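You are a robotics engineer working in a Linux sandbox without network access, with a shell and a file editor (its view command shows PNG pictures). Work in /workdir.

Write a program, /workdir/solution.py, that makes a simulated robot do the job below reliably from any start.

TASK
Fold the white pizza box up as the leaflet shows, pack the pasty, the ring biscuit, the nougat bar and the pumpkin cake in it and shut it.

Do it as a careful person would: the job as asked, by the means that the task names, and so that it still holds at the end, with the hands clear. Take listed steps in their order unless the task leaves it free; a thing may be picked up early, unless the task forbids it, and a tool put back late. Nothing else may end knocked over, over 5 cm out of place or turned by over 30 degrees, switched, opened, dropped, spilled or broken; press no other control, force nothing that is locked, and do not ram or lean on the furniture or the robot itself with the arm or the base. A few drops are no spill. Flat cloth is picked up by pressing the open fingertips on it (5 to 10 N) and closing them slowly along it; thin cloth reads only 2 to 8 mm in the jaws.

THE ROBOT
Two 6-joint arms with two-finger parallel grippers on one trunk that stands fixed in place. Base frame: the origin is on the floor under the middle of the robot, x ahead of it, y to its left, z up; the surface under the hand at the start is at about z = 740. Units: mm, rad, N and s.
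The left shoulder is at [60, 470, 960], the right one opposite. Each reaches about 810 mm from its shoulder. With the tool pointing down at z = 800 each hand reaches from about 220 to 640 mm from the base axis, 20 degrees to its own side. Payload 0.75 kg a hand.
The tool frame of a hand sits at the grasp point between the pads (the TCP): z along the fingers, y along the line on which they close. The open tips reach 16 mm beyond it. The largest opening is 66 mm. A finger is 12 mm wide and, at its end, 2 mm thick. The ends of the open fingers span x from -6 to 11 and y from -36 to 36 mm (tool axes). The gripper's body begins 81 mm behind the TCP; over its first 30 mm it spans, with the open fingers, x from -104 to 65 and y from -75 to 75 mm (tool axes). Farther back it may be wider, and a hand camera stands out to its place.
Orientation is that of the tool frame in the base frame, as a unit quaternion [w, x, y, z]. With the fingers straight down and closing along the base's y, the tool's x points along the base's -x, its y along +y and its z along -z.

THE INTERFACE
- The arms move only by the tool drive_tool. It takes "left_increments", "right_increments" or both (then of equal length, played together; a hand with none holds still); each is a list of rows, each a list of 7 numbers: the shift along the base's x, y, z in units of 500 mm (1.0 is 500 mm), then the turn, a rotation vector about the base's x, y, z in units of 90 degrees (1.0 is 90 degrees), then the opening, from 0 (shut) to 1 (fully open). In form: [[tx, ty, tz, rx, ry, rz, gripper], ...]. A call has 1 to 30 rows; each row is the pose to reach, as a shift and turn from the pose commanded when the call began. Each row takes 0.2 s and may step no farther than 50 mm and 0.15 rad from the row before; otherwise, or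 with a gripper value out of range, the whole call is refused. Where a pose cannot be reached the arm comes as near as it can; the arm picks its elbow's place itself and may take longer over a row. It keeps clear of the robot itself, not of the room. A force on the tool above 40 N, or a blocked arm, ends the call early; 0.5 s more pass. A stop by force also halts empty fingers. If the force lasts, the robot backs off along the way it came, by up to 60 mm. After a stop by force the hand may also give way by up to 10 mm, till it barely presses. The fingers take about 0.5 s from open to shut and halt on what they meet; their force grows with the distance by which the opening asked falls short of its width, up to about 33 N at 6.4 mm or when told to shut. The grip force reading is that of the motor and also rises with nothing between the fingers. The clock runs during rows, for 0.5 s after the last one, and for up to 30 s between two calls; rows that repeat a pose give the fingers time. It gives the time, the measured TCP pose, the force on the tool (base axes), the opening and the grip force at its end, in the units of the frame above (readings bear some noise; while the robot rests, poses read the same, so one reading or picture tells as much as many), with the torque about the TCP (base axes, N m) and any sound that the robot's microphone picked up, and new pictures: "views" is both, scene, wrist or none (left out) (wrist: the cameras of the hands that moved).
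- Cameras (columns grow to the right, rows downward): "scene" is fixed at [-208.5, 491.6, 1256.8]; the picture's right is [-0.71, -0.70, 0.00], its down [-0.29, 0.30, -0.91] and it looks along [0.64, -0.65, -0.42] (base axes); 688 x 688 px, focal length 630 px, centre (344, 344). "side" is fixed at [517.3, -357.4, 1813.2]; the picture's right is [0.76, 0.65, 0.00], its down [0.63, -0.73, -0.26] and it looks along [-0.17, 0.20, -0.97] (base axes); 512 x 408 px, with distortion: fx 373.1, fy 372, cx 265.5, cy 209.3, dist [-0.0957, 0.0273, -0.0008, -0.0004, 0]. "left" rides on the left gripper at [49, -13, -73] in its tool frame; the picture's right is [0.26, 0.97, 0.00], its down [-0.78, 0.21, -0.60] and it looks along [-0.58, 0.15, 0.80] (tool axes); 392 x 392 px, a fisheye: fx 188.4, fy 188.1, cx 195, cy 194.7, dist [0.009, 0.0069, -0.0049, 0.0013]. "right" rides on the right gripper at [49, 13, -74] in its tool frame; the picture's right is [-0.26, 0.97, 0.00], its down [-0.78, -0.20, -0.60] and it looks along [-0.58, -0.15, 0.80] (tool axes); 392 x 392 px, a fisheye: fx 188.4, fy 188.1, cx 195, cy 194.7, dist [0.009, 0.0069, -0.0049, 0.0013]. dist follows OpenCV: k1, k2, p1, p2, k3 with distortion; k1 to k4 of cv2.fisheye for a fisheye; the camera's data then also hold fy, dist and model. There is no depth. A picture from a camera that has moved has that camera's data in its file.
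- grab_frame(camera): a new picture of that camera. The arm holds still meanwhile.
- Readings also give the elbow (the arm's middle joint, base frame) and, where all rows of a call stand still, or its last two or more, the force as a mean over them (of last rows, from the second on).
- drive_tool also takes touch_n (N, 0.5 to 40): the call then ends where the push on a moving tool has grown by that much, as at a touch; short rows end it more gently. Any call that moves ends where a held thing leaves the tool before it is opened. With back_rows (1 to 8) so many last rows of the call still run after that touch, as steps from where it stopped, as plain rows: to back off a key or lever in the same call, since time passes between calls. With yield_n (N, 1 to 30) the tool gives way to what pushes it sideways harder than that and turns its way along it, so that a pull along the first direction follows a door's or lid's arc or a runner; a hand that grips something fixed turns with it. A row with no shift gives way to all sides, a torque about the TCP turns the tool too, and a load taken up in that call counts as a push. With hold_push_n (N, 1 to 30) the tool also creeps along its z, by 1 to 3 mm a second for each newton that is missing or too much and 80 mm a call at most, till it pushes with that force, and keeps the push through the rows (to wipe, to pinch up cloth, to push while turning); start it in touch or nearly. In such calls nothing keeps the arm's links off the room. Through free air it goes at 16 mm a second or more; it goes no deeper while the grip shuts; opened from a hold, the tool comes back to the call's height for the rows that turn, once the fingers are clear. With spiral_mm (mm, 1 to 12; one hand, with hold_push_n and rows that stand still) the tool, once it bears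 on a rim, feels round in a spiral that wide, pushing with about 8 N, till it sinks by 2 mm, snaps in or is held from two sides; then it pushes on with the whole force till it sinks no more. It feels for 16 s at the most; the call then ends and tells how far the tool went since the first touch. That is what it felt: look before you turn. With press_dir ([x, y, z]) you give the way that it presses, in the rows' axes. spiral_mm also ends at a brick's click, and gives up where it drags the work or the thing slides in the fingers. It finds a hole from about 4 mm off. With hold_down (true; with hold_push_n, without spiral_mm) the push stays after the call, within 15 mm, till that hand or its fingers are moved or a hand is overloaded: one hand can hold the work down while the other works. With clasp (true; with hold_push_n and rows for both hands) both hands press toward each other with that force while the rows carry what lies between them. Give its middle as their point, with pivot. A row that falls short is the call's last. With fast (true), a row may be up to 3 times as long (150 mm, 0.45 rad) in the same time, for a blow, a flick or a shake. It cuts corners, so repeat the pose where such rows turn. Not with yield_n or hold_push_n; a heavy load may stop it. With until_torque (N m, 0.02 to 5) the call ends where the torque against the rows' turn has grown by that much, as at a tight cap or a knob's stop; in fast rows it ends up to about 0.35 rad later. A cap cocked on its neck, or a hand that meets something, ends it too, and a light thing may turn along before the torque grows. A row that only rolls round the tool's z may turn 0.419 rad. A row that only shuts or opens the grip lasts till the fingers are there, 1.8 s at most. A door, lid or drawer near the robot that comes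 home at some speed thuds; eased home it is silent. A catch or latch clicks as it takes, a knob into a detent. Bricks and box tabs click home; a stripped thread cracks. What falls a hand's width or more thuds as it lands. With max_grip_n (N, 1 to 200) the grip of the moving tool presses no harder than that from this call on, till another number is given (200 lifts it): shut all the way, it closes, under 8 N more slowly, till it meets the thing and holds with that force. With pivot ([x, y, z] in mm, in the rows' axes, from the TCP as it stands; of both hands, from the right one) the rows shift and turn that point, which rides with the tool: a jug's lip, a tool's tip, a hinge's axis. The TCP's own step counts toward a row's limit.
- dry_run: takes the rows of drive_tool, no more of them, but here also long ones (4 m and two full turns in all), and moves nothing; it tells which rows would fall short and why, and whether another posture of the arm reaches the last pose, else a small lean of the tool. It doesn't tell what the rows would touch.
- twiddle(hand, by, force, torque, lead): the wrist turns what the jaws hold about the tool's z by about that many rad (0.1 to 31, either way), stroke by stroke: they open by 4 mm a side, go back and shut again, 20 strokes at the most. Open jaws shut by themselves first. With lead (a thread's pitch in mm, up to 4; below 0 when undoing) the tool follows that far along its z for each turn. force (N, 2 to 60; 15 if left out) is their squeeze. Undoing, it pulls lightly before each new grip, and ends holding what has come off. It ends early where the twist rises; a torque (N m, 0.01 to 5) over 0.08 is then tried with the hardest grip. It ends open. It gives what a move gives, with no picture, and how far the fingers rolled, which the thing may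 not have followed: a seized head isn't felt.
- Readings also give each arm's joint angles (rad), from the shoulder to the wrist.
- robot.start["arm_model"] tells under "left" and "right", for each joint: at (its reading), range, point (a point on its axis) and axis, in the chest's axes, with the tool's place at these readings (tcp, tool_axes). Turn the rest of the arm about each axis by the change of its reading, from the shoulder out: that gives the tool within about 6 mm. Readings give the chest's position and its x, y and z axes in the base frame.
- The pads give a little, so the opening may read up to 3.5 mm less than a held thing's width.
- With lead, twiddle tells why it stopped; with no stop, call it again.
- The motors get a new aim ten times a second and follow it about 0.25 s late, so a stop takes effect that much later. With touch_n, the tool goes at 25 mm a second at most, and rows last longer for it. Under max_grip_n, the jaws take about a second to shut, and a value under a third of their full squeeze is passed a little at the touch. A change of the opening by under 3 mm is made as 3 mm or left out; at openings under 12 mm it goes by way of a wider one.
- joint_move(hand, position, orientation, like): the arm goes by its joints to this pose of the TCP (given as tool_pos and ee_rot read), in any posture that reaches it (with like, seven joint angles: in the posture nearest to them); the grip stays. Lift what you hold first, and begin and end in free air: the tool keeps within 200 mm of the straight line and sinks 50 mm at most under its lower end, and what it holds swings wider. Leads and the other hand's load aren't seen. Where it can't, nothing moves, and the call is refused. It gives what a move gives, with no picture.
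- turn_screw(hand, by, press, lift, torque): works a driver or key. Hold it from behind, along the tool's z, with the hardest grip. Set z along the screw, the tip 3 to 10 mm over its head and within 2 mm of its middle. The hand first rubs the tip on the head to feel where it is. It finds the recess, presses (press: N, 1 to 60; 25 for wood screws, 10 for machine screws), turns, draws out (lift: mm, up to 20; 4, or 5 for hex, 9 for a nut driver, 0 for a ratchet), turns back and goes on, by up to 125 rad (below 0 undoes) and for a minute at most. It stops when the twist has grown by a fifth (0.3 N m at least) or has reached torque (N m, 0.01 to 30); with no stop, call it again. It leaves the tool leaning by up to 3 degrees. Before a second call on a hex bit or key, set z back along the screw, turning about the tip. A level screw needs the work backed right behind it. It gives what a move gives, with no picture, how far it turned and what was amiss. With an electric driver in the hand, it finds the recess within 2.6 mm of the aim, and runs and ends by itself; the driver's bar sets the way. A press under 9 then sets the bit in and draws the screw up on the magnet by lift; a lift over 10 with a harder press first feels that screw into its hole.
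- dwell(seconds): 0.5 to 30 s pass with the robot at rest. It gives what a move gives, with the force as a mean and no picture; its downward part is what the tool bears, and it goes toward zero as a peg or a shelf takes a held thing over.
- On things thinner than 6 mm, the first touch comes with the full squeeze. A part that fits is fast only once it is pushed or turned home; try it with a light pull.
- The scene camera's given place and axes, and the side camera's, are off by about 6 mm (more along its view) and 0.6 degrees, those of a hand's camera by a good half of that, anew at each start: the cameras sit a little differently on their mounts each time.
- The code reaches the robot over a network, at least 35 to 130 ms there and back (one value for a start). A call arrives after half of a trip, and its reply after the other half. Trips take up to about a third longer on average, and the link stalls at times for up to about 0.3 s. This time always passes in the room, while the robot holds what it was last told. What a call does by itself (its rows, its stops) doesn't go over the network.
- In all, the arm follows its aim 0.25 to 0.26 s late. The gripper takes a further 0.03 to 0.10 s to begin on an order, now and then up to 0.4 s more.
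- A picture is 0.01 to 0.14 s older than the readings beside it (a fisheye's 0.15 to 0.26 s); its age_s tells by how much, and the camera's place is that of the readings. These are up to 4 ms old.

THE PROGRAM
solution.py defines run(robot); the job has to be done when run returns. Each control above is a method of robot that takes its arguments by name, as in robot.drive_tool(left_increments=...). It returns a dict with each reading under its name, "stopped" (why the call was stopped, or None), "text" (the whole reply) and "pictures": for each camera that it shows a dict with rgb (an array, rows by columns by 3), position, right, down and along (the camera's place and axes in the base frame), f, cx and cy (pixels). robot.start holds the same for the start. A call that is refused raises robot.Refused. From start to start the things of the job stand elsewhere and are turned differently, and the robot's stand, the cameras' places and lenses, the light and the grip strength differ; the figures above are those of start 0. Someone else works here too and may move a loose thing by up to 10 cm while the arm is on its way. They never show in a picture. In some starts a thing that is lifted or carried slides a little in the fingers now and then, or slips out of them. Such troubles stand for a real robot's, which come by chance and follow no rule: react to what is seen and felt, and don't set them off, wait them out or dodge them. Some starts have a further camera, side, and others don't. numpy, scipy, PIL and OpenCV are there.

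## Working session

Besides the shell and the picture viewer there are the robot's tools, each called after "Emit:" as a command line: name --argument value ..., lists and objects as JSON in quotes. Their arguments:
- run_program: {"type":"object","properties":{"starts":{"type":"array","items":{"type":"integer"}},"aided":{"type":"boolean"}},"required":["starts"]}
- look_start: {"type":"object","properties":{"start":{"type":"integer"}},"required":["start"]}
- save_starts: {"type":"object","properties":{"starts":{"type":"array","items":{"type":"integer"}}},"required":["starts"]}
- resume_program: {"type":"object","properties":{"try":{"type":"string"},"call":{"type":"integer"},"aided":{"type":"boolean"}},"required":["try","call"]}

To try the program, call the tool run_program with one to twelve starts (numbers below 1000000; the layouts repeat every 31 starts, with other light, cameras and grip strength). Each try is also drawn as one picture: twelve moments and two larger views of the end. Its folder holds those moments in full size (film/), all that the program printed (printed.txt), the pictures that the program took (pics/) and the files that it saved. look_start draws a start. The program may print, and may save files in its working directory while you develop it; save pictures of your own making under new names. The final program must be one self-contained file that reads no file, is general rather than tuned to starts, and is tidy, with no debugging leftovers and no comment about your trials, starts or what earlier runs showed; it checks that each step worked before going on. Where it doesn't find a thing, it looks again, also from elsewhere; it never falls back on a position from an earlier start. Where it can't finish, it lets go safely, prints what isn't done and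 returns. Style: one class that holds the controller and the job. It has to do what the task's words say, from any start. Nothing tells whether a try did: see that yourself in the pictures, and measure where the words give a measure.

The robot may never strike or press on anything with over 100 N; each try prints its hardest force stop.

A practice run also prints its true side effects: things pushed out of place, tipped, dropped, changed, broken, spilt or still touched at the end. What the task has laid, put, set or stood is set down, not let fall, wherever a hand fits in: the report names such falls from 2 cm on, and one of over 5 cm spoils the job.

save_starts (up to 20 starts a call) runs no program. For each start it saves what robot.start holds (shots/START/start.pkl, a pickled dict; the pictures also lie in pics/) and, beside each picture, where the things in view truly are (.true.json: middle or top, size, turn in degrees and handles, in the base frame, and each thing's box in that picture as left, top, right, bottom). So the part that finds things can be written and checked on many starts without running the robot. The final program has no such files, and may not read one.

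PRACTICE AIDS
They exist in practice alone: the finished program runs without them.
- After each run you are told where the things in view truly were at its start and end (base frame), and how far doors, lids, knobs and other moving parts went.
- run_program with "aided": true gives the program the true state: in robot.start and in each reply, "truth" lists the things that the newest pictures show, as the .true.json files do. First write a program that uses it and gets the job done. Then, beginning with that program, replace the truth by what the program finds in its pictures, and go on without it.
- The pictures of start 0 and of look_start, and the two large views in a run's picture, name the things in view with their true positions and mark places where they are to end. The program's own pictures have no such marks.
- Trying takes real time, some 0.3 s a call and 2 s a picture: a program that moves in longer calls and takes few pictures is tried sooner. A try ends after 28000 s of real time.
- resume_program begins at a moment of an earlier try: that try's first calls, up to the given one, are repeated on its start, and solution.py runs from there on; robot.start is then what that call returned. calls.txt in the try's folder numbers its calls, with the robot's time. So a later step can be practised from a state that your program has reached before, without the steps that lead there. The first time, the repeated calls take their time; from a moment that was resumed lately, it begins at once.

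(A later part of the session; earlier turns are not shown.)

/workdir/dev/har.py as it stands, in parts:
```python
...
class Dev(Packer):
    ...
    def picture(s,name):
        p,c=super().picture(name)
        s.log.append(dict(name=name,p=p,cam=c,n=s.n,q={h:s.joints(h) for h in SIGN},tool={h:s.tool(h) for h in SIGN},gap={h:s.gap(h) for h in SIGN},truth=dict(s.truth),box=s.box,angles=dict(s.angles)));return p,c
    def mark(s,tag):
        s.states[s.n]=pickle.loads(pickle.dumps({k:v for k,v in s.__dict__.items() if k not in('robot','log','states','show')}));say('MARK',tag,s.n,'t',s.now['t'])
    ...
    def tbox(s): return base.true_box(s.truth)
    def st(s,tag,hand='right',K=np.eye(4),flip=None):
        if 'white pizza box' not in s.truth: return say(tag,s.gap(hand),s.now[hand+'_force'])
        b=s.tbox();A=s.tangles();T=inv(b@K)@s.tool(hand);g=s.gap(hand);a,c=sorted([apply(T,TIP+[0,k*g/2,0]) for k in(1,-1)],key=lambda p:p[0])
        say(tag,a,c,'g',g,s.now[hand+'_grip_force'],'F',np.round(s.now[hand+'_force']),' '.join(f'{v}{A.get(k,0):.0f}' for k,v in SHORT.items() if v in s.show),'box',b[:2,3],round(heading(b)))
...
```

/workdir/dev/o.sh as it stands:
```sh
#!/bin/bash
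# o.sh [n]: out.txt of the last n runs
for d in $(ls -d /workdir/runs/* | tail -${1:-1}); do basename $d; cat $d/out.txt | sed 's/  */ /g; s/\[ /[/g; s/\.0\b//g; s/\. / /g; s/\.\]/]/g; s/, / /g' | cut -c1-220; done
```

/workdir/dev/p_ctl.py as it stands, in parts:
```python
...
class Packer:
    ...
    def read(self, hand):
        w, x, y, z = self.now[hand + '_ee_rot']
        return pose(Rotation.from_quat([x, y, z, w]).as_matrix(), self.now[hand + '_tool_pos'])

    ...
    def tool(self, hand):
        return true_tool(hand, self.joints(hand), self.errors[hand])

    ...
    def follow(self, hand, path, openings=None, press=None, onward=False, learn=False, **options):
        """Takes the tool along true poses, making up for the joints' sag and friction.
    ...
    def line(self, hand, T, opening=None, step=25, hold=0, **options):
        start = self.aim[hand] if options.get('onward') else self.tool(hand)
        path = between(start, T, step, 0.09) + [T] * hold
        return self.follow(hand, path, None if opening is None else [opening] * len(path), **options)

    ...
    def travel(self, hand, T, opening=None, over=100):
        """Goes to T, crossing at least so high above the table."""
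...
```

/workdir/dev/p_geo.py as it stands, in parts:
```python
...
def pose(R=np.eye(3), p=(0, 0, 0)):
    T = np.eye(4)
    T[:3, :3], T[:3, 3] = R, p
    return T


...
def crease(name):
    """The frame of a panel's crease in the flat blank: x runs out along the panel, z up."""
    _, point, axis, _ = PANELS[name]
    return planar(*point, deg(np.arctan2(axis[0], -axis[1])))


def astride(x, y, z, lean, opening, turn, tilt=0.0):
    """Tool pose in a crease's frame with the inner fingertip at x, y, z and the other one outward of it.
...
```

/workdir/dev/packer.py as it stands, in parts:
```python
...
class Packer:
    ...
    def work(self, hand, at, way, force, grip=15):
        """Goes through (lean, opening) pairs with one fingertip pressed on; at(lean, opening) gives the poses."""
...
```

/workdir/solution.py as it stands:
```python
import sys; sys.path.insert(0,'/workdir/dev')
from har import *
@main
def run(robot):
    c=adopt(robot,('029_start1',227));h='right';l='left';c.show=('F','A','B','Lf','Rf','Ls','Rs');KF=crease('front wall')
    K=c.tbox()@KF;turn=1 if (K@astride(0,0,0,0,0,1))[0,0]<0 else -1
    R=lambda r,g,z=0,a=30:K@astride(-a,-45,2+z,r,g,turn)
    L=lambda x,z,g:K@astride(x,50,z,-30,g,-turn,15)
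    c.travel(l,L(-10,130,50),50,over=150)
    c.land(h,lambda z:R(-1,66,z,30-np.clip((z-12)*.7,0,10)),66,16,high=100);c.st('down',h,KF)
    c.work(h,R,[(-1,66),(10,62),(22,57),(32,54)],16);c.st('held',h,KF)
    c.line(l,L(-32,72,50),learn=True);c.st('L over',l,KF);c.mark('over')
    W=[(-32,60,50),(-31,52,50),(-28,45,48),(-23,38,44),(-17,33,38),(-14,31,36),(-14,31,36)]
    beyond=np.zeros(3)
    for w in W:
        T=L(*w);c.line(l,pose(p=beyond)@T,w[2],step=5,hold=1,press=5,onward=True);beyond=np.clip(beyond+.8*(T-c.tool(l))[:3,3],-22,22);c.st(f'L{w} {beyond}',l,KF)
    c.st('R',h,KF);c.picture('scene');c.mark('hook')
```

View /workdir/runs/039_start1/film.png

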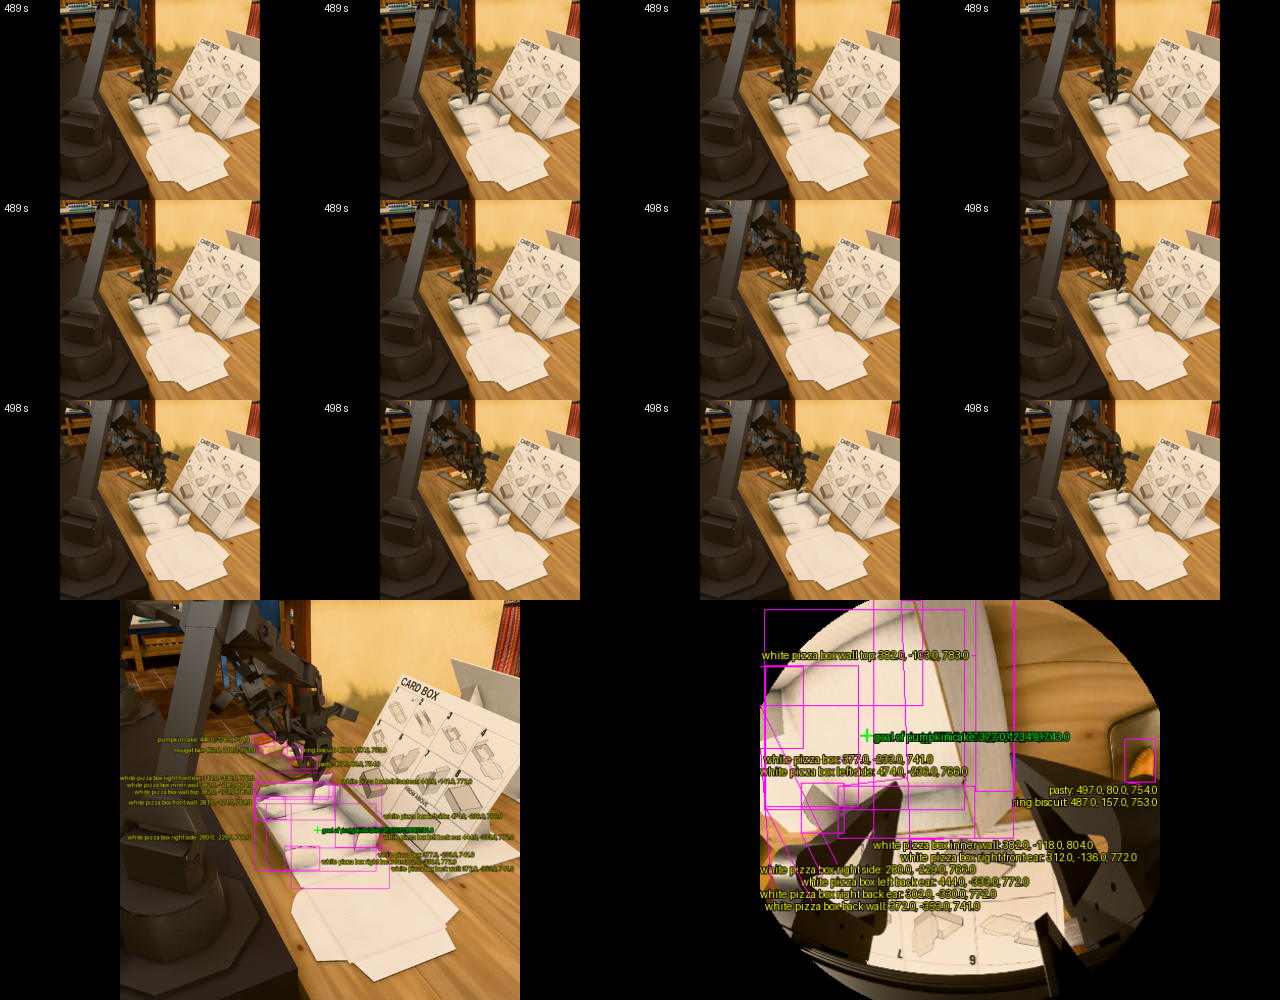

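```bash
cd /workdir
python3 - <<'E'
s=open('solution.py').read()
s=s.replace("    c.travel(l,L(-10,130,50),50,over=150)\n","")
s=s.replace("    c.line(l,L(-32,72,50),learn=True)","    c.travel(l,L(-20,110,50),50,over=120);c.line(l,L(-32,72,50),learn=True)")
open('solution.py','w').write(s)
E
```

```text
(no output)
```

Emit:
resume_program --try "029_start1" --call 227 --aided true

```text
start 1: the program ran to its end; ended at 522 s after 19 calls; force stops 0; side effects: bake box is still touched; bake box inner is still touched; picture: runs/040_start1/film.png
truly, at the start (base frame, mm): white pizza box middle [369.0, -197.0, 741.0], turned 172.0 degrees; pasty middle [497.0, 80.0, 754.0], turned -160.0 degrees; white pizza box inside top [369.0, -199.0, 742.0], turned 172.0 degrees; ring biscuit middle [487.0, 157.0, 753.0], turned -164.0 degrees; nougat bar middle [452.0, 218.0, 753.0], turned -167.0 degrees; pumpkin cake middle [446.0, 276.0, 754.0], turned -162.0 degrees; white pizza box front wall middle [385.0, -77.0, 741.0], turned to -0.0 degrees (shut 90.0, open 0.0); white pizza box wall top middle [389.0, -49.0, 741.0], turned to -0.0 degrees (shut 90.0, open 0.0); white pizza box right front ear middle [270.0, -61.0, 741.0], turned to -0.0 degrees (shut 90.0, open 0.0); white pizza box inner wall middle [393.0, -22.0, 741.0], turned to 0.0 degrees (shut 90.0, open 0.0); baking sheet middle [470.0, 175.0, 744.0], turned -164.0 degrees; white pizza box right side middle [253.0, -181.0, 741.0], turned to 0.0 degrees (shut 90.0, open 0.0); white pizza box left front ear middle [501.0, -92.0, 741.0], turned to -0.0 degrees (shut 90.0, open 0.0); white pizza box left side middle [484.0, -213.0, 741.0], turned to 0.0 degrees (shut 90.0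, open 0.0); white pizza box back wall middle [352.0, -317.0, 741.0], turned to -0.0 degrees (shut 90.0, open 0.0); white pizza box right back ear middle [237.0, -301.0, 741.0], turned to 0.0 degrees (shut 90.0, open 0.0)
truly, at the end (base frame, mm): white pizza box middle [369.0, -230.0, 741.0], turned 174.0 degrees; pasty middle [497.0, 80.0, 754.0], turned -160.0 degrees; white pizza box inside top [369.0, -231.0, 742.0], turned 174.0 degrees; ring biscuit middle [487.0, 157.0, 753.0], turned -164.0 degrees; nougat bar middle [452.0, 218.0, 753.0], turned -167.0 degrees; pumpkin cake middle [446.0, 276.0, 754.0], turned -162.0 degrees; white pizza box right front ear middle [316.0, -130.0, 768.0], turned to 89.8 degrees (shut 90.0, open 0.0); white pizza box left front ear middle [442.0, -144.0, 768.0], turned to 89.8 degrees (shut 90.0, open 0.0); white pizza box inner wall middle [378.0, -149.0, 775.0], turned to 127.9 degrees (shut 90.0, open 0.0); white pizza box front wall middle [380.0, -135.0, 767.0], turned to 90.4 degrees (shut 90.0, open 0.0); white pizza box wall top middle [380.0, -136.0, 795.0], turned to 24.3 degrees (shut 90.0, open 0.0); white pizza box left side middle [461.0, -240.0, 767.0], turned to 86.9 degrees (shut 90.0, open 0.0); white pizza box right side middle [277.0, -219.0, 767.0], turned to 86.9 degrees (shut 90.0, open 0.0); white pizza box left back ear middle [423.0, -334.0, 768.0], turned to 79.5 degrees (shut 90.0, open 0.0); white pizza box right back ear middle [293.0, -322.0, 768.0], turned to 74.6 degrees (shut 90.0, open 0.0); white pizza box back wall middle [356.0, -350.0, 741.0], turned to -0.0 degrees (shut 90.0, open 0.0)
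truly, parts that move: white pizza box front wall turns from 90 (shut) to 0 (open) degrees: -0 at the start, -0 to 91.7 on the way, 90.4 at the end; white pizza box wall top turns from 90 (shut) to 0 (open) degrees: -0 at the start, -0 to 24.3 on the way, 24.3 at the end; white pizza box right front ear turns from 90 (shut) to 0 (open) degrees: -0 at the start, -0 to 100 on the way, 89.8 at the end; white pizza box inner wall turns from 90 (shut) to 0 (open) degrees: 0 at the start, 0 to 127.9 on the way, 127.9 at the end; white pizza box right side turns from 90 (shut) to 0 (open) degrees: 0 at the start, 0 to 86.9 on the way, 86.9 at the end; white pizza box left front ear turns from 90 (shut) to 0 (open) degrees: -0 at the start, -0 to 99.9 on the way, 89.8 at the end; white pizza box left side turns from 90 (shut) to 0 (open) degrees: 0 at the start, 0 to 86.9 on the way, 86.9 at the end; white pizza box back wall turns from 90 (shut) to 0 (open) degrees: -0 at the start, -0 to -0 on the way, -0 at the end
```

```bash
cd /workdir; dev/o.sh
```

```text
040_start1
down [-28.1 -45.4 2.6] [37.2 -45.2 1.4] g 65.3 0 F [8 7 13] Ls77 Rs77 Lf87 Rf87 F51 A4 B75 box [376 -235] -2
held [-28.9 -45.6 3.4] [16.5 -45.4 31.5] g 53.4 0.1 F [5 3 14] Ls77 Rs77 Lf94 Rf94 F88 A4 B76 box [376 -235] -2
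L over [-32.5 48.1 75.3] [10.5 41.3 50.9] g 49.9 0.1 F [2 -5 0] Ls77 Rs77 Lf94 Rf94 F88 A4 B76 box [375 -235] -2
MARK over 238 t 512.7
L(-32 60 50) [1.7 -0.3 -2.1] [-29.9 50.2 63 ] [13.8 43.8 38.3] g 50.6 1.9 F [-1 -1 7] Ls78 Rs78 Lf96 Rf96 F89 A4 B78 box [375 -235] -2
L(-31 52 50) [3.2 1.7 -5.7] [-31.8 50.1 57.1] [11.9 43.5 31.9] g 50.9 2.8 F [-2 1 8] Ls80 Rs80 Lf98 Rf98 F90 A5 B87 box [375 -235] -2
L(-28 45 48) [4.8 6.7 -12.2] [-32.9 50 54.4] [9.3 43.3 29.2] g 49.6 3.8 F [-1 -5 13] Ls82 Rs82 Lf100 Rf100 F92 A6 B90 box [375 -235] -2
L(-23 38 44) [5.4 6 -15.3] [-22.2 49.3 42.7] [15.9 44 20.3] g 44.5 1.8 F [-0 -6 2] Ls85 Rs85 Lf89 Rf90 F89 A8 B118 box [374 -234] -3
L(-17 33 38) [3.8 7.5 -12.6] [-21.2 46.8 30.8] [13 42.6 10.5] g 40 3.9 F [-2 -2 9] Ls86 Rs86 Lf90 Rf90 F90 A20 B126 box [373 -233] -4
L(-14 31 36) [2.6 6.5 -10.3] [-19.2 46.9 29 ] [13 44.3 10.2] g 37.4 3.6 F [3 -13 4] Ls87 Rs87 Lf90 Rf90 F90 A24 B127 box [370 -230] -6
L(-14 31 36) [1.2 4.8 -7.8] [-18.2 45.8 28.6] [14.2 43.2 10.1] g 37.4 4 F [1 -4 2] Ls87 Rs87 Lf90 Rf90 F90 A24 B128 box [369 -230] -6
R [-29.4 -45.8 3.6] [15.2 -43 31.6] g 52.8 0 F [2 4 12] Ls87 Rs87 Lf90 Rf90 F90 A24 B128 box [369 -230] -6
MARK hook 246 t 521.5
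```

```bash
cd /workdir; cat > solution.py <<'E'
import sys; sys.path.insert(0,'/workdir/dev')
from har import *
@main
def run(robot):
    c=Dev(robot,('040_start1',246));h='right';l='left';c.show=('F','A','B','Lf','Rf','Ls','Rs');KF=crease('front wall')
    K=c.box@KF;turn=1 if (K@astride(0,0,0,0,0,1))[0,0]<0 else -1
    R=lambda r,g,z=0,a=30:K@astride(-a,-45,2+z,r,g,turn)
    L=lambda x,z,g:K@astride(x,50,z,-30,g,-turn,15)
    c.work(h,R,[(32,54),(18,43),(6,33),(2,32)],14);c.st('cage',h,KF)
    c.line(l,L(-26,46,50),50,step=6);c.line(l,L(-15,100,50),50);c.st('L gone',h,KF);c.line(l,L(100,160,50),50);c.mark('cage')
    K=c.tbox()@KF
    S=lambda g,z,x=1.5:K@astride(x-g,-45,z,2,g,turn)
    c.line(h,S(32,6),32);c.st('lifted',h,KF)
    for g in(28,24,20,16,12,8,4):
        c.line(h,S(g,6),g,hold=1,max_grip_n=33);c.st(f'g{g}',h,KF)
    c.line(h,S(6,6),0,hold=3);c.st('shut',h,KF);c.picture('scene');c.mark('shut')
    for f in(5,10,15,20):
        c.follow(h,[S(6,3)]*3,press=f);c.st(f'press{f}',h,KF)
    c.line(h,S(6,6));c.line(h,S(14,6,4),14,hold=2);c.st('open',h,KF);c.line(h,S(40,6,15),40,hold=2);c.st('open',h,KF);c.mark('open')
E
```

```text
(no output)
```

Emit:
resume_program --try "040_start1" --call 246 --aided true

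```text
start 1: the program ran to its end; ended at 551 s after 21 calls; force stops 0; side effects: bake box front is still touched; bake box inner is still touched; picture: runs/041_start1/film.png
truly, at the start (base frame, mm): white pizza box middle [369.0, -197.0, 741.0], turned 172.0 degrees; pasty middle [497.0, 80.0, 754.0], turned -160.0 degrees; white pizza box inside top [369.0, -199.0, 742.0], turned 172.0 degrees; ring biscuit middle [487.0, 157.0, 753.0], turned -164.0 degrees; nougat bar middle [452.0, 218.0, 753.0], turned -167.0 degrees; pumpkin cake middle [446.0, 276.0, 754.0], turned -162.0 degrees; white pizza box front wall middle [385.0, -77.0, 741.0], turned to -0.0 degrees (shut 90.0, open 0.0); white pizza box wall top middle [389.0, -49.0, 741.0], turned to -0.0 degrees (shut 90.0, open 0.0); white pizza box right front ear middle [270.0, -61.0, 741.0], turned to -0.0 degrees (shut 90.0, open 0.0); white pizza box inner wall middle [393.0, -22.0, 741.0], turned to 0.0 degrees (shut 90.0, open 0.0); baking sheet middle [470.0, 175.0, 744.0], turned -164.0 degrees; white pizza box right side middle [253.0, -181.0, 741.0], turned to 0.0 degrees (shut 90.0, open 0.0); white pizza box left front ear middle [501.0, -92.0, 741.0], turned to -0.0 degrees (shut 90.0, open 0.0); white pizza box left side middle [484.0, -213.0, 741.0], turned to 0.0 degrees (shut 90.0, open 0.0); white pizza box back wall middle [352.0, -317.0, 741.0], turned to -0.0 degrees (shut 90.0, open 0.0); white pizza box right back ear middle [237.0, -301.0, 741.0], turned to 0.0 degrees (shut 90.0, open 0.0)
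truly, at the end (base frame, mm): white pizza box middle [370.0, -218.0, 742.0], turned 173.0 degrees; pasty middle [497.0, 80.0, 754.0], turned -160.0 degrees; white pizza box inside top [370.0, -219.0, 743.0], turned 173.0 degrees; ring biscuit middle [487.0, 157.0, 753.0], turned -164.0 degrees; nougat bar middle [452.0, 218.0, 753.0], turned -167.0 degrees; pumpkin cake middle [446.0, 276.0, 754.0], turned -162.0 degrees; white pizza box left front ear middle [443.0, -133.0, 768.0], turned to 89.1 degrees (shut 90.0, open 0.0); white pizza box front wall middle [382.0, -121.0, 768.0], turned to 84.1 degrees (shut 90.0, open 0.0); white pizza box inner wall middle [379.0, -140.0, 786.0], turned to 114.4 degrees (shut 90.0, open 0.0); white pizza box wall top middle [382.0, -118.0, 796.0], turned to 10.8 degrees (shut 90.0, open 0.0); white pizza box left side middle [461.0, -229.0, 767.0], turned to 88.2 degrees (shut 90.0, open 0.0); white pizza box right front ear middle [319.0, -118.0, 768.0], turned to 89.1 degrees (shut 90.0, open 0.0); white pizza box right side middle [278.0, -207.0, 767.0], turned to 88.2 degrees (shut 90.0, open 0.0); white pizza box left back ear middle [422.0, -323.0, 767.0], turned to 79.5 degrees (shut 90.0, open 0.0); white pizza box back wall middle [355.0, -338.0, 741.0], turned to 0.2 degrees (shut 90.0, open 0.0); white pizza box right back ear middle [293.0, -310.0, 767.0], turned to 74.6 degrees (shut 90.0, open 0.0)
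truly, parts that move: white pizza box front wall turns from 90 (shut) to 0 (open) degrees: -0 at the start, -0 to 91.7 on the way, 84.1 at the end; white pizza box wall top turns from 90 (shut) to 0 (open) degrees: -0 at the start, -0 to 24.3 on the way, 10.8 at the end; white pizza box right front ear turns from 90 (shut) to 0 (open) degrees: -0 at the start, -0 to 100 on the way, 89.1 at the end; white pizza box inner wall turns from 90 (shut) to 0 (open) degrees: 0 at the start, 0 to 134.9 on the way, 114.4 at the end; white pizza box right side turns from 90 (shut) to 0 (open) degrees: 0 at the start, 0 to 88.6 on the way, 88.2 at the end; white pizza box left front ear turns from 90 (shut) to 0 (open) degrees: -0 at the start, -0 to 99.9 on the way, 89.1 at the end; white pizza box left side turns from 90 (shut) to 0 (open) degrees: 0 at the start, 0 to 88.6 on the way, 88.2 at the end; white pizza box back wall turns from 90 (shut) to 0 (open) degrees: -0 at the start, -1.3 to 0.2 on the way, 0.2 at the end
```

```bash
cd /workdir; dev/o.sh
```

```text
041_start1
cage [-28.5 -45.4 2.5] [4.6 -42.6 3.7] g 33.3 0 F [-4 -2 18] Ls87 Rs87 Lf90 Rf90 F90 A23 B128 box [368 -229] -7
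L gone [-28.5 -45.5 2.6] [4.7 -42.6 3.6] g 33.3 0.1 F [-5 -3 20] Ls87 Rs87 Lf90 Rf90 F90 A18 B129 box [368 -229] -7
MARK cage 250 t 529
lifted [-30.8 -44.1 4.4] [1.7 -44 5.5] g 32.6 5.2 F [0 1 0] Ls87 Rs87 Lf90 Rf90 F90 A14 B129 box [369 -230] -7
g28 [-26.8 -44.9 6.2] [2.3 -44.9 7.2] g 29.1 6.8 F [0 0 0] Ls87 Rs87 Lf90 Rf90 F90 A17 B131 box [367 -228] -7
g24 [-27.2 -44.3 5.9] [1.6 -44.3 6.9] g 28.8 26.6 F [1 0 -0] Ls88 Rs88 Lf90 Rf90 F90 A17 B132 box [369 -226] -7
g20 [-26.6 -43.8 5.4] [1.9 -43.8 6.4] g 28.5 26.6 F [1 1 -0] Ls88 Rs88 Lf90 Rf90 F90 A17 B132 box [369 -224] -7
g16 [-26.9 -44 5.2] [1.6 -44 6.2] g 28.5 25.9 F [2 2 -1] Ls88 Rs88 Lf90 Rf90 F90 A16 B132 box [370 -222] -7
g12 [-26.7 -44.4 4.4] [1.8 -44.3 5.3] g 28.5 26.1 F [-1 0 1] Ls88 Rs88 Lf90 Rf90 F90 A16 B133 box [369 -220] -7
g8 [-26.7 -44 6.4] [1.8 -43.9 7.5] g 28.5 26.1 F [2 2 -2] Ls88 Rs88 Lf90 Rf90 F90 A16 B133 box [371 -217] -7
g4 [-26.5 -44.4 4.6] [2 -44.4 5.6] g 28.5 26 F [-0 -0 -1] Ls88 Rs88 Lf90 Rf90 F90 A15 B134 box [370 -217] -7
shut [-25.8 -43.9 5.1] [2.3 -44 6.1] g 28.2 25.1 F [-0 0 -2] Ls88 Rs88 Lf90 Rf90 F90 A15 B134 box [371 -220] -7
MARK shut 260 t 542.1
press5 [-26.3 -44.1 3.1] [1.8 -44.2 4 ] g 28.2 25.1 F [-5 -5 7] Ls88 Rs88 Lf90 Rf90 F90 A15 B134 box [370 -219] -7
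press10 [-26.2 -44.3 2.9] [2 -44.4 3.9] g 28.2 24.8 F [-3 -4 14] Ls88 Rs88 Lf90 Rf90 F90 A15 B134 box [370 -219] -7
press15 [-26.2 -44.3 2.7] [2 -44.3 3.8] g 28.2 25.2 F [0 -1 20] Ls88 Rs88 Lf90 Rf90 F90 A15 B134 box [370 -219] -7
press20 [-26.2 -44.3 2.7] [2 -44.3 3.8] g 28.2 24.3 F [5 3 27] Ls88 Rs88 Lf90 Rf90 F90 A15 B134 box [370 -219] -7
open [-25.9 -44.6 5.3] [1.9 -44.7 6.2] g 27.8 24 F [4 4 -2] Ls89 Rs89 Lf90 Rf90 F90 A15 B135 box [369 -220] -7
open [-36.4 -44.4 5.2] [3.9 -44.4 6.6] g 40.3 0.6 F [2 3 -3] Ls88 Rs88 Lf89 Rf89 F84 A11 B114 box [370 -218] -7
MARK open 267 t 551.4
```

```bash
cd /workdir
cat > solution.py <<'E'
import sys; sys.path.insert(0,'/workdir/dev')
from har import *
@main
def run(robot):
    c=Dev(robot,('040_start1',238));h='right';l='left';c.show=('F','A','B','Lf','Rf','Ls','Rs');KF=crease('front wall')
    K=c.box@KF;turn=1 if (K@astride(0,0,0,0,0,1))[0,0]<0 else -1
    R=lambda r,g,z=0,a=30:K@astride(-a,-45,2+z,r,g,turn)
    L=lambda x,z,g:K@astride(x,50,z,-30,g,-turn,15)
    beyond=np.zeros(3)
    def left(W):
        nonlocal beyond
        for w in W:
            T=L(*w);c.line(l,pose(p=beyond)@T,w[2],step=5,hold=1,press=5,onward=True);beyond=np.clip(beyond+.6*(T-c.tool(l))[:3,3],-22,22);c.st(f'L{w}',l,KF)
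    left([(-32,60,50),(-31,52,50),(-28,45,48),(-25,41,46),(-24,39,46)]);c.mark('half')
    c.follow(h,[R(32,54)]*2,press=22);c.st('R',h,KF)
    for g in(51,48,45):
        c.follow(h,[R(32,g)]*3,[g]*3,press=22,max_grip_n=20,persist=True);c.st(f'R{g}',h,KF)
    c.mark('pushed');c.picture('scene')
    left([(-21,35,42),(-18,32,40),(-15,30,38)]);c.st('R',h,KF);c.mark('hook')
E
```

```text
(no output)
```

Emit:
resume_program --try "040_start1" --call 238 --aided true

```text
start 1: the program ran to its end; ended at 527 s after 13 calls; force stops 0; side effects: bake box is still touched; bake box front is still touched; bake box roll is still touched; bake box inner is still touched; picture: runs/042_start1/film.png
truly, at the start (base frame, mm): white pizza box middle [369.0, -197.0, 741.0], turned 172.0 degrees; pasty middle [497.0, 80.0, 754.0], turned -160.0 degrees; white pizza box inside top [369.0, -199.0, 742.0], turned 172.0 degrees; ring biscuit middle [487.0, 157.0, 753.0], turned -164.0 degrees; nougat bar middle [452.0, 218.0, 753.0], turned -167.0 degrees; pumpkin cake middle [446.0, 276.0, 754.0], turned -162.0 degrees; white pizza box front wall middle [385.0, -77.0, 741.0], turned to -0.0 degrees (shut 90.0, open 0.0); white pizza box wall top middle [389.0, -49.0, 741.0], turned to -0.0 degrees (shut 90.0, open 0.0); white pizza box right front ear middle [270.0, -61.0, 741.0], turned to -0.0 degrees (shut 90.0, open 0.0); white pizza box inner wall middle [393.0, -22.0, 741.0], turned to 0.0 degrees (shut 90.0, open 0.0); baking sheet middle [470.0, 175.0, 744.0], turned -164.0 degrees; white pizza box right side middle [253.0, -181.0, 741.0], turned to 0.0 degrees (shut 90.0, open 0.0); white pizza box left front ear middle [501.0, -92.0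, 741.0], turned to -0.0 degrees (shut 90.0, open 0.0); white pizza box left side middle [484.0, -213.0, 741.0], turned to 0.0 degrees (shut 90.0, open 0.0); white pizza box back wall middle [352.0, -317.0, 741.0], turned to -0.0 degrees (shut 90.0, open 0.0); white pizza box right back ear middle [237.0, -301.0, 741.0], turned to 0.0 degrees (shut 90.0, open 0.0)
truly, at the end (base frame, mm): white pizza box middle [371.0, -231.0, 741.0], turned 175.0 degrees; pasty middle [497.0, 80.0, 754.0], turned -160.0 degrees; white pizza box inside top [371.0, -233.0, 742.0], turned 175.0 degrees; ring biscuit middle [487.0, 157.0, 753.0], turned -164.0 degrees; nougat bar middle [452.0, 218.0, 753.0], turned -167.0 degrees; pumpkin cake middle [446.0, 276.0, 754.0], turned -162.0 degrees; white pizza box right front ear middle [316.0, -134.0, 768.0], turned to 90.0 degrees (shut 90.0, open 0.0); white pizza box left front ear middle [442.0, -144.0, 768.0], turned to 90.0 degrees (shut 90.0, open 0.0); white pizza box inner wall middle [378.0, -149.0, 774.0], turned to 127.7 degrees (shut 90.0, open 0.0); white pizza box front wall middle [379.0, -136.0, 767.0], turned to 90.5 degrees (shut 90.0, open 0.0); white pizza box wall top middle [379.0, -138.0, 794.0], turned to 27.0 degrees (shut 90.0, open 0.0); white pizza box left side middle [464.0, -239.0, 767.0], turned to 87.2 degrees (shut 90.0, open 0.0); white pizza box right side middle [279.0, -224.0, 767.0], turned to 87.2 degrees (shut 90.0, open 0.0); white pizza box left back ear middle [429.0, -334.0, 768.0], turned to 79.5 degrees (shut 90.0, open 0.0); white pizza box right back ear middle [298.0, -326.0, 768.0], turned to 74.6 degrees (shut 90.0, open 0.0); white pizza box back wall middle [362.0, -352.0, 741.0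], turned to 0.0 degrees (shut 90.0, open 0.0)
truly, parts that move: white pizza box front wall turns from 90 (shut) to 0 (open) degrees: -0 at the start, -0 to 91.5 on the way, 90.5 at the end; white pizza box wall top turns from 90 (shut) to 0 (open) degrees: -0 at the start, -0 to 27 on the way, 27 at the end; white pizza box right front ear turns from 90 (shut) to 0 (open) degrees: -0 at the start, -0 to 99.2 on the way, 90 at the end; white pizza box inner wall turns from 90 (shut) to 0 (open) degrees: 0 at the start, 0 to 127.7 on the way, 127.7 at the end; white pizza box right side turns from 90 (shut) to 0 (open) degrees: 0 at the start, 0 to 87.2 on the way, 87.2 at the end; white pizza box left front ear turns from 90 (shut) to 0 (open) degrees: -0 at the start, -0 to 99.2 on the way, 90 at the end; white pizza box left side turns from 90 (shut) to 0 (open) degrees: 0 at the start, 0 to 87.2 on the way, 87.2 at the end; white pizza box back wall turns from 90 (shut) to 0 (open) degrees: -0 at the start, -0 to -0 on the way, 0 at the end
```

```bash
cd /workdir; dev/o.sh
```

```text
042_start1
L(-32 60 50) [-30.2 49.8 63.2] [13.5 43.4 38.6] g 50.6 1.6 F [-0 0 8] Ls78 Rs78 Lf96 Rf96 F89 A4 B78 box [375 -235] -2
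L(-31 52 50) [-33 49.9 60.5] [10.8 43.2 34.9] g 51.2 3.4 F [-1 -2 10] Ls79 Rs79 Lf99 Rf99 F92 A4 B81 box [375 -235] -2
L(-28 45 48) [-32.6 49.9 55 ] [9.4 43.3 29.9] g 49.3 4.1 F [-0 -6 11] Ls81 Rs81 Lf99 Rf99 F91 A4 B91 box [375 -235] -2
L(-25 41 46) [-29.6 49.9 53.3] [11 43.1 28 ] g 48.3 5.7 F [1 -13 10] Ls82 Rs82 Lf94 Rf94 F88 A4 B97 box [375 -235] -2
L(-24 39 46) [-22.6 49 33.9] [18.1 43.2 9.7] g 47.7 3.1 F [-1 -4 11] Ls86 Rs86 Lf90 Rf90 F90 A18 B123 box [375 -234] -3
MARK half 243 t 519.3
R [-29.1 -45 3.1] [15.4 -44.4 30.8] g 52.5 0.2 F [-3 -4 27] Ls86 Rs86 Lf90 Rf90 F90 A22 B123 box [375 -234] -3
R51 [-29.2 -44.7 3.2] [15.1 -44.2 30.8] g 52.2 0 F [-3 -2 28] Ls87 Rs87 Lf90 Rf90 F90 A22 B127 box [375 -234] -3
R48 [-28.4 -45.1 3.2] [13.5 -44.7 29.2] g 49.3 3.5 F [-4 -1 27] Ls87 Rs87 Lf90 Rf90 F90 A24 B127 box [375 -234] -3
R45 [-26.6 -44.9 3.3] [13.7 -44.4 28.8] g 47.7 7 F [4 6 24] Ls87 Rs87 Lf90 Rf90 F90 A25 B127 box [375 -234] -3
MARK pushed 247 t 523.7
L(-21 35 42) [-19.4 47.8 27.3] [18 43 5.6] g 43.5 4.8 F [3 -12 2] Ls87 Rs87 Lf90 Rf90 F90 A26 B128 box [374 -233] -3
L(-18 32 40) [-19.2 47.6 27.3] [16.6 43.6 6.5] g 41.6 4.9 F [5 -17 -0] Ls87 Rs87 Lf90 Rf90 F90 A26 B128 box [372 -232] -4
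L(-15 30 38) [-19 47.9 26.9] [15.9 44.8 7.1] g 40.3 5.6 F [5 -16 -0] Ls87 Rs87 Lf90 Rf90 F90 A27 B128 box [371 -231] -5
R [-27 -45.5 3.4] [13.3 -44.5 29 ] g 47.7 5.8 F [3 6 25] Ls87 Rs87 Lf90 Rf90 F90 A27 B128 box [371 -231] -5
MARK hook 251 t 526.7
```

```bash
cd /workdir; cat > solution.py <<'E'
import sys; sys.path.insert(0,'/workdir/dev')
from har import *
@main
def run(robot):
    c=Dev(robot,('042_start1',243));h='right';l='left';c.show=('F','A','B','Lf','Rf','Ls','Rs');KF=crease('front wall')
    K=c.box@KF;turn=1 if (K@astride(0,0,0,0,0,1))[0,0]<0 else -1
    R=lambda r,g,z=0,a=30:K@astride(-a,-45,2+z,r,g,turn)
    L=lambda x,z,g:K@astride(x,50,z,-30,g,-turn,15)
    c.work(h,R,[(32,54),(42,60),(50,63)],20);c.st('R',h,KF);c.mark('leant')
    for g in(60,57,54,51,48):
        c.follow(h,[R(50,g)]*3,[g]*3,press=24,max_grip_n=33,persist=True);c.st(f'R{g}',h,KF)
    c.st('L',l,KF);c.mark('pushed');c.picture('scene')
E
```

```text
(no output)
```

Emit:
resume_program --try "042_start1" --call 243 --aided true

```text
start 1: the program ran to its end; ended at 527 s after 7 calls; force stops 0; side effects: bake box is still touched; bake box roll is still touched; bake box inner is still touched; picture: runs/043_start1/film.png
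truly, at the start (base frame, mm): white pizza box middle [369.0, -197.0, 741.0], turned 172.0 degrees; pasty middle [497.0, 80.0, 754.0], turned -160.0 degrees; white pizza box inside top [369.0, -199.0, 742.0], turned 172.0 degrees; ring biscuit middle [487.0, 157.0, 753.0], turned -164.0 degrees; nougat bar middle [452.0, 218.0, 753.0], turned -167.0 degrees; pumpkin cake middle [446.0, 276.0, 754.0], turned -162.0 degrees; white pizza box front wall middle [385.0, -77.0, 741.0], turned to -0.0 degrees (shut 90.0, open 0.0); white pizza box wall top middle [389.0, -49.0, 741.0], turned to -0.0 degrees (shut 90.0, open 0.0); white pizza box right front ear middle [270.0, -61.0, 741.0], turned to -0.0 degrees (shut 90.0, open 0.0); white pizza box inner wall middle [393.0, -22.0, 741.0], turned to 0.0 degrees (shut 90.0, open 0.0); baking sheet middle [470.0, 175.0, 744.0], turned -164.0 degrees; white pizza box right side middle [253.0, -181.0, 741.0], turned to 0.0 degrees (shut 90.0, open 0.0); white pizza box left front ear middle [501.0, -92.0, 741.0], turned to -0.0 degrees (shut 90.0, open 0.0); white pizza box left side middle [484.0, -213.0, 741.0], turned to 0.0 degrees (shut 90.0, open 0.0); white pizza box back wall middle [352.0, -317.0, 741.0], turned to -0.0 degrees (shut 90.0, open 0.0); white pizza box right back ear middle [237.0, -301.0, 741.0], turned to 0.0 degrees (shut 90.0, open 0.0)
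truly, at the end (base frame, mm): white pizza box middle [374.0, -234.0, 741.0], turned 177.0 degrees; pasty middle [497.0, 80.0, 754.0], turned -160.0 degrees; white pizza box inside top [374.0, -235.0, 743.0], turned 177.0 degrees; ring biscuit middle [487.0, 157.0, 753.0], turned -164.0 degrees; nougat bar middle [452.0, 218.0, 753.0], turned -167.0 degrees; pumpkin cake middle [446.0, 276.0, 754.0], turned -162.0 degrees; white pizza box left front ear middle [442.0, -144.0, 768.0], turned to 90.5 degrees (shut 90.0, open 0.0); white pizza box inner wall middle [378.0, -153.0, 774.0], turned to 121.2 degrees (shut 90.0, open 0.0); white pizza box front wall middle [379.0, -139.0, 767.0], turned to 90.6 degrees (shut 90.0, open 0.0); white pizza box wall top middle [379.0, -140.0, 794.0], turned to 32.6 degrees (shut 90.0, open 0.0); white pizza box left side middle [467.0, -238.0, 767.0], turned to 87.1 degrees (shut 90.0, open 0.0); white pizza box right side middle [282.0, -229.0, 767.0], turned to 87.1 degrees (shut 90.0, open 0.0); white pizza box left back ear middle [435.0, -335.0, 768.0], turned to 79.5 degrees (shut 90.0, open 0.0); white pizza box back wall middle [369.0, -355.0, 742.0], turned to -0.2 degrees (shut 90.0, open 0.0); white pizza box right back ear middle [304.0, -331.0, 768.0], turned to 74.6 degrees (shut 90.0, open 0.0); box leaflet middle [626.0, -268.0, 873.0], turned -93.0 degrees
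truly, parts that move: white pizza box front wall turns from 90 (shut) to 0 (open) degrees: -0 at the start, -0 to 91.5 on the way, 90.6 at the end; white pizza box wall top turns from 90 (shut) to 0 (open) degrees: -0 at the start, -0 to 32.6 on the way, 32.6 at the end; white pizza box right front ear turns from 90 (shut) to 0 (open) degrees: -0 at the start, -0 to 99.2 on the way, 90.5 at the end; white pizza box inner wall turns from 90 (shut) to 0 (open) degrees: 0 at the start, 0 to 127.7 on the way, 121.2 at the end; white pizza box right side turns from 90 (shut) to 0 (open) degrees: 0 at the start, 0 to 87.1 on the way, 87.1 at the end; white pizza box left front ear turns from 90 (shut) to 0 (open) degrees: -0 at the start, -0 to 99.2 on the way, 90.5 at the end; white pizza box left side turns from 90 (shut) to 0 (open) degrees: 0 at the start, 0 to 87.1 on the way, 87.1 at the end; white pizza box back wall turns from 90 (shut) to 0 (open) degrees: -0 at the start, -0.2 to -0 on the way, -0.2 at the end
```

```bash
cd /workdir; dev/o.sh
```

```text
043_start1
R [-29.8 -45 3.2] [9.1 -44.7 49.2] g 60.2 0.1 F [3 0 22] Ls86 Rs86 Lf90 Rf90 F90 A22 B126 box [375 -234] -3
MARK leant 244 t 521
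R60 [-29.6 -45.1 3.2] [8.6 -44.8 48.9] g 59.5 0 F [-2 -3 28] Ls87 Rs87 Lf90 Rf90 F90 A22 B128 box [375 -234] -3
R57 [-29.7 -44.8 3.5] [7.7 -44.6 48.1] g 58.2 8 F [-4 -5 30] Ls87 Rs87 Lf90 Rf90 F90 A24 B128 box [375 -234] -3
R54 [-29.5 -44.8 2.9] [7.8 -44.7 47.5] g 58.2 26.6 F [-2 -1 28] Ls87 Rs87 Lf90 Rf90 F91 A29 B125 box [375 -234] -3
R51 [-29.4 -44.9 2.9] [7.7 -44.8 47.3] g 57.9 25.7 F [-4 -1 30] Ls87 Rs87 Lf90 Rf90 F91 A31 B123 box [375 -234] -3
R48 [-29.3 -45.9 2.9] [7.9 -45.8 47.3] g 57.9 25.9 F [-3 0 27] Ls87 Rs87 Lf90 Rf90 F91 A32 B121 box [374 -234] -3
L [-20 47.6 27.8] [21.2 42.1 3.8] g 48 4.4 F [-1 -4 9] Ls87 Rs87 Lf90 Rf90 F91 A32 B121 box [374 -234] -3
MARK pushed 249 t 526.9
```

```bash
cd /workdir; cat > solution.py <<'E'
import sys; sys.path.insert(0,'/workdir/dev')
from har import *
@main
def run(robot):
    c=Dev(robot,('043_start1',249));h='right';l='left';c.show=('F','A','B','Lf','Rf','Ls','Rs');KF=crease('front wall')
    K=c.box@KF;turn=1 if (K@astride(0,0,0,0,0,1))[0,0]<0 else -1
    R=lambda r,g,z=0,a=30:K@astride(-a,-45,2+z,r,g,turn)
    K2=c.tbox()@KF
    L=lambda x,z,g:K2@astride(x,50,z,-24,g,-turn,15)
    beyond=np.zeros(3)
    def left(W):
        nonlocal beyond
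        for w in W:
            T=L(*w);c.line(l,pose(p=beyond)@T,w[2],step=5,hold=2,press=5,onward=True,max_grip_n=20);beyond=np.clip(beyond+.6*(T-c.tool(l))[:3,3],-22,22);c.st(f'L{w}',l,KF)
    left([(-19,29,36),(-17,28,28),(-15,27,22),(-13,27,18),(-11,27,14),(-9,27,10),(-7,27,6)]);c.st('R',h,KF);c.mark('more');c.picture('scene')
E
```

```text
(no output)
```

Emit:
resume_program --try "043_start1" --call 249 --aided true

```text
start 1: the program ran to its end; ended at 536 s after 8 calls; force stops 0; side effects: bake box is still touched; bake box front is still touched; bake box roll is still touched; bake box inner is still touched; picture: runs/044_start1/film.png
truly, at the start (base frame, mm): white pizza box middle [369.0, -197.0, 741.0], turned 172.0 degrees; pasty middle [497.0, 80.0, 754.0], turned -160.0 degrees; white pizza box inside top [369.0, -199.0, 742.0], turned 172.0 degrees; ring biscuit middle [487.0, 157.0, 753.0], turned -164.0 degrees; nougat bar middle [452.0, 218.0, 753.0], turned -167.0 degrees; pumpkin cake middle [446.0, 276.0, 754.0], turned -162.0 degrees; white pizza box front wall middle [385.0, -77.0, 741.0], turned to -0.0 degrees (shut 90.0, open 0.0); white pizza box wall top middle [389.0, -49.0, 741.0], turned to -0.0 degrees (shut 90.0, open 0.0); white pizza box right front ear middle [270.0, -61.0, 741.0], turned to -0.0 degrees (shut 90.0, open 0.0); white pizza box inner wall middle [393.0, -22.0, 741.0], turned to 0.0 degrees (shut 90.0, open 0.0); baking sheet middle [470.0, 175.0, 744.0], turned -164.0 degrees; white pizza box right side middle [253.0, -181.0, 741.0], turned to 0.0 degrees (shut 90.0, open 0.0); white pizza box left front ear middle [501.0, -92.0, 741.0], turned to -0.0 degrees (shut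 90.0, open 0.0); white pizza box left side middle [484.0, -213.0, 741.0], turned to 0.0 degrees (shut 90.0, open 0.0); white pizza box back wall middle [352.0, -317.0, 741.0], turned to -0.0 degrees (shut 90.0, open 0.0); white pizza box right back ear middle [237.0, -301.0, 741.0], turned to 0.0 degrees (shut 90.0, open 0.0)
truly, at the end (base frame, mm): white pizza box middle [371.0, -230.0, 742.0], turned 175.0 degrees; pasty middle [497.0, 80.0, 754.0], turned -160.0 degrees; white pizza box inside top [371.0, -231.0, 743.0], turned 175.0 degrees; ring biscuit middle [487.0, 157.0, 753.0], turned -164.0 degrees; nougat bar middle [452.0, 218.0, 753.0], turned -167.0 degrees; pumpkin cake middle [446.0, 276.0, 754.0], turned -162.0 degrees; white pizza box inner wall middle [379.0, -146.0, 773.0], turned to 125.3 degrees (shut 90.0, open 0.0); white pizza box front wall middle [380.0, -135.0, 767.0], turned to 90.6 degrees (shut 90.0, open 0.0); white pizza box wall top middle [380.0, -137.0, 794.0], turned to 38.6 degrees (shut 90.0, open 0.0); white pizza box left side middle [463.0, -238.0, 767.0], turned to 87.6 degrees (shut 90.0, open 0.0); white pizza box right side middle [279.0, -222.0, 767.0], turned to 87.6 degrees (shut 90.0, open 0.0); white pizza box left back ear middle [428.0, -333.0, 768.0], turned to 79.5 degrees (shut 90.0, open 0.0); white pizza box right back ear middle [297.0, -324.0, 768.0], turned to 74.6 degrees (shut 90.0, open 0.0); white pizza box back wall middle [360.0, -351.0, 742.0], turned to 0.0 degrees (shut 90.0, open 0.0); box leaflet middle [626.0, -268.0, 873.0], turned -93.0 degrees; white pizza box lid middle [350.0, -467.0, 742.0], turned to -0.0 degrees (shut 90.0, open 0.0)
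truly, parts that move: white pizza box front wall turns from 90 (shut) to 0 (open) degrees: -0 at the start, -0 to 90.7 on the way, 90.6 at the end; white pizza box wall top turns from 90 (shut) to 0 (open) degrees: -0 at the start, -0 to 38.6 on the way, 38.6 at the end; white pizza box right front ear turns from 90 (shut) to 0 (open) degrees: -0 at the start, -0 to 90.5 on the way, 90.1 at the end; white pizza box inner wall turns from 90 (shut) to 0 (open) degrees: 0 at the start, 0 to 127.7 on the way, 125.3 at the end; white pizza box right side turns from 90 (shut) to 0 (open) degrees: 0 at the start, 0 to 87.6 on the way, 87.6 at the end; white pizza box left front ear turns from 90 (shut) to 0 (open) degrees: -0 at the start, -0 to 90.5 on the way, 90.1 at the end; white pizza box left side turns from 90 (shut) to 0 (open) degrees: 0 at the start, 0 to 87.6 on the way, 87.6 at the end; white pizza box back wall turns from 90 (shut) to 0 (open) degrees: -0 at the start, -0.2 to -0 on the way, 0 at the end
```

```bash
cd /workdir; dev/o.sh
```

```text
044_start1
L(-19 29 36) [-17 48 25.5] [16.1 44.4 11.5] g 36.2 1.8 F [-2 6 3] Ls87 Rs87 Lf90 Rf90 F91 A36 B122 box [373 -233] -3
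L(-17 28 28) [-17.4 51.4 24.9] [8.6 49 14.1] g 28.2 0.7 F [-2 7 3] Ls87 Rs87 Lf90 Rf90 F91 A37 B124 box [373 -233] -4
L(-15 27 22) [-17.6 51.3 24.9] [3 49.4 16.2] g 22.4 0.8 F [-2 7 2] Ls88 Rs88 Lf90 Rf90 F91 A37 B124 box [373 -232] -4
L(-13 27 18) [-16.9 52.5 25 ] [0.5 50.9 17.7] g 18.9 1.9 F [6 -13 -3] Ls88 Rs88 Lf90 Rf90 F91 A37 B124 box [373 -232] -4
L(-11 27 14) [-16.1 52.6 24.9] [0.1 51.2 18.1] g 17.6 17.3 F [1 -10 -0] Ls88 Rs88 Lf90 Rf90 F91 A38 B125 box [373 -232] -4
L(-9 27 10) [-15.1 51.9 25 ] [0.8 50.4 18.3] g 17.3 16.7 F [4 -18 -0] Ls88 Rs88 Lf90 Rf90 F90 A38 B125 box [372 -232] -4
L(-7 27 6) [-15.4 52.1 25.3] [0 51 19.2] g 16.6 14.1 F [1 -6 -5] Ls88 Rs88 Lf90 Rf90 F91 A38 B125 box [371 -230] -5
R [-29.5 -45.8 3.1] [7.1 -45.6 47.2] g 57.3 23.9 F [-0 3 30] Ls88 Rs88 Lf90 Rf90 F91 A38 B125 box [371 -230] -5
MARK more 256 t 535.7
```

```bash
cd /workdir
cat > solution.py <<'E'
import sys; sys.path.insert(0,'/workdir/dev')
from har import *
@main
def run(robot):
    c=Dev(robot,('044_start1',256));h='right';l='left';c.show=('F','A','B','Lf','Rf','Ls','Rs');KF=crease('front wall')
    K=c.box@KF;turn=1 if (K@astride(0,0,0,0,0,1))[0,0]<0 else -1
    R=lambda r,g,z=0,a=30:K@astride(-a,-45,2+z,r,g,turn)
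    K2=c.tbox()@KF
    L=lambda x,z,g:K2@astride(x,50,z,-24,g,-turn,15)
    for r in(55,60):
        c.follow(h,[R(r-2.5,58),R(r,58),R(r,58),R(r,58)],[48]*4,press=26,max_grip_n=33,persist=True);c.st(f'R{r}',h,KF)
    c.mark('r60')
    c.work(h,R,[(60,60),(55,66),(40,62),(18,46),(6,35),(2,34)],14);c.st('cage',h,KF)
    K=c.tbox()@KF
    S=lambda g,z,x=1.5:K@astride(x-g,-45,z,2,g,turn)
    c.line(h,S(33,9,3),33);c.st('lifted',h,KF)
    c.line(h,S(18,9),18,hold=1,max_grip_n=33);c.st('18',h,KF)
    c.line(l,L(-22,32,40),40,step=6);c.line(l,L(-26,50,50),50,step=6);c.line(l,L(-15,100,50),50);c.st('L gone',h,KF);c.line(l,L(100,160,50),50);c.mark('cage')
    for g in(14,10,6):
        c.line(h,S(g,9),g-3,hold=2,max_grip_n=33);c.st(f'g{g}',h,KF)
    c.mark('shut')
E
```

```text
(no output)
```

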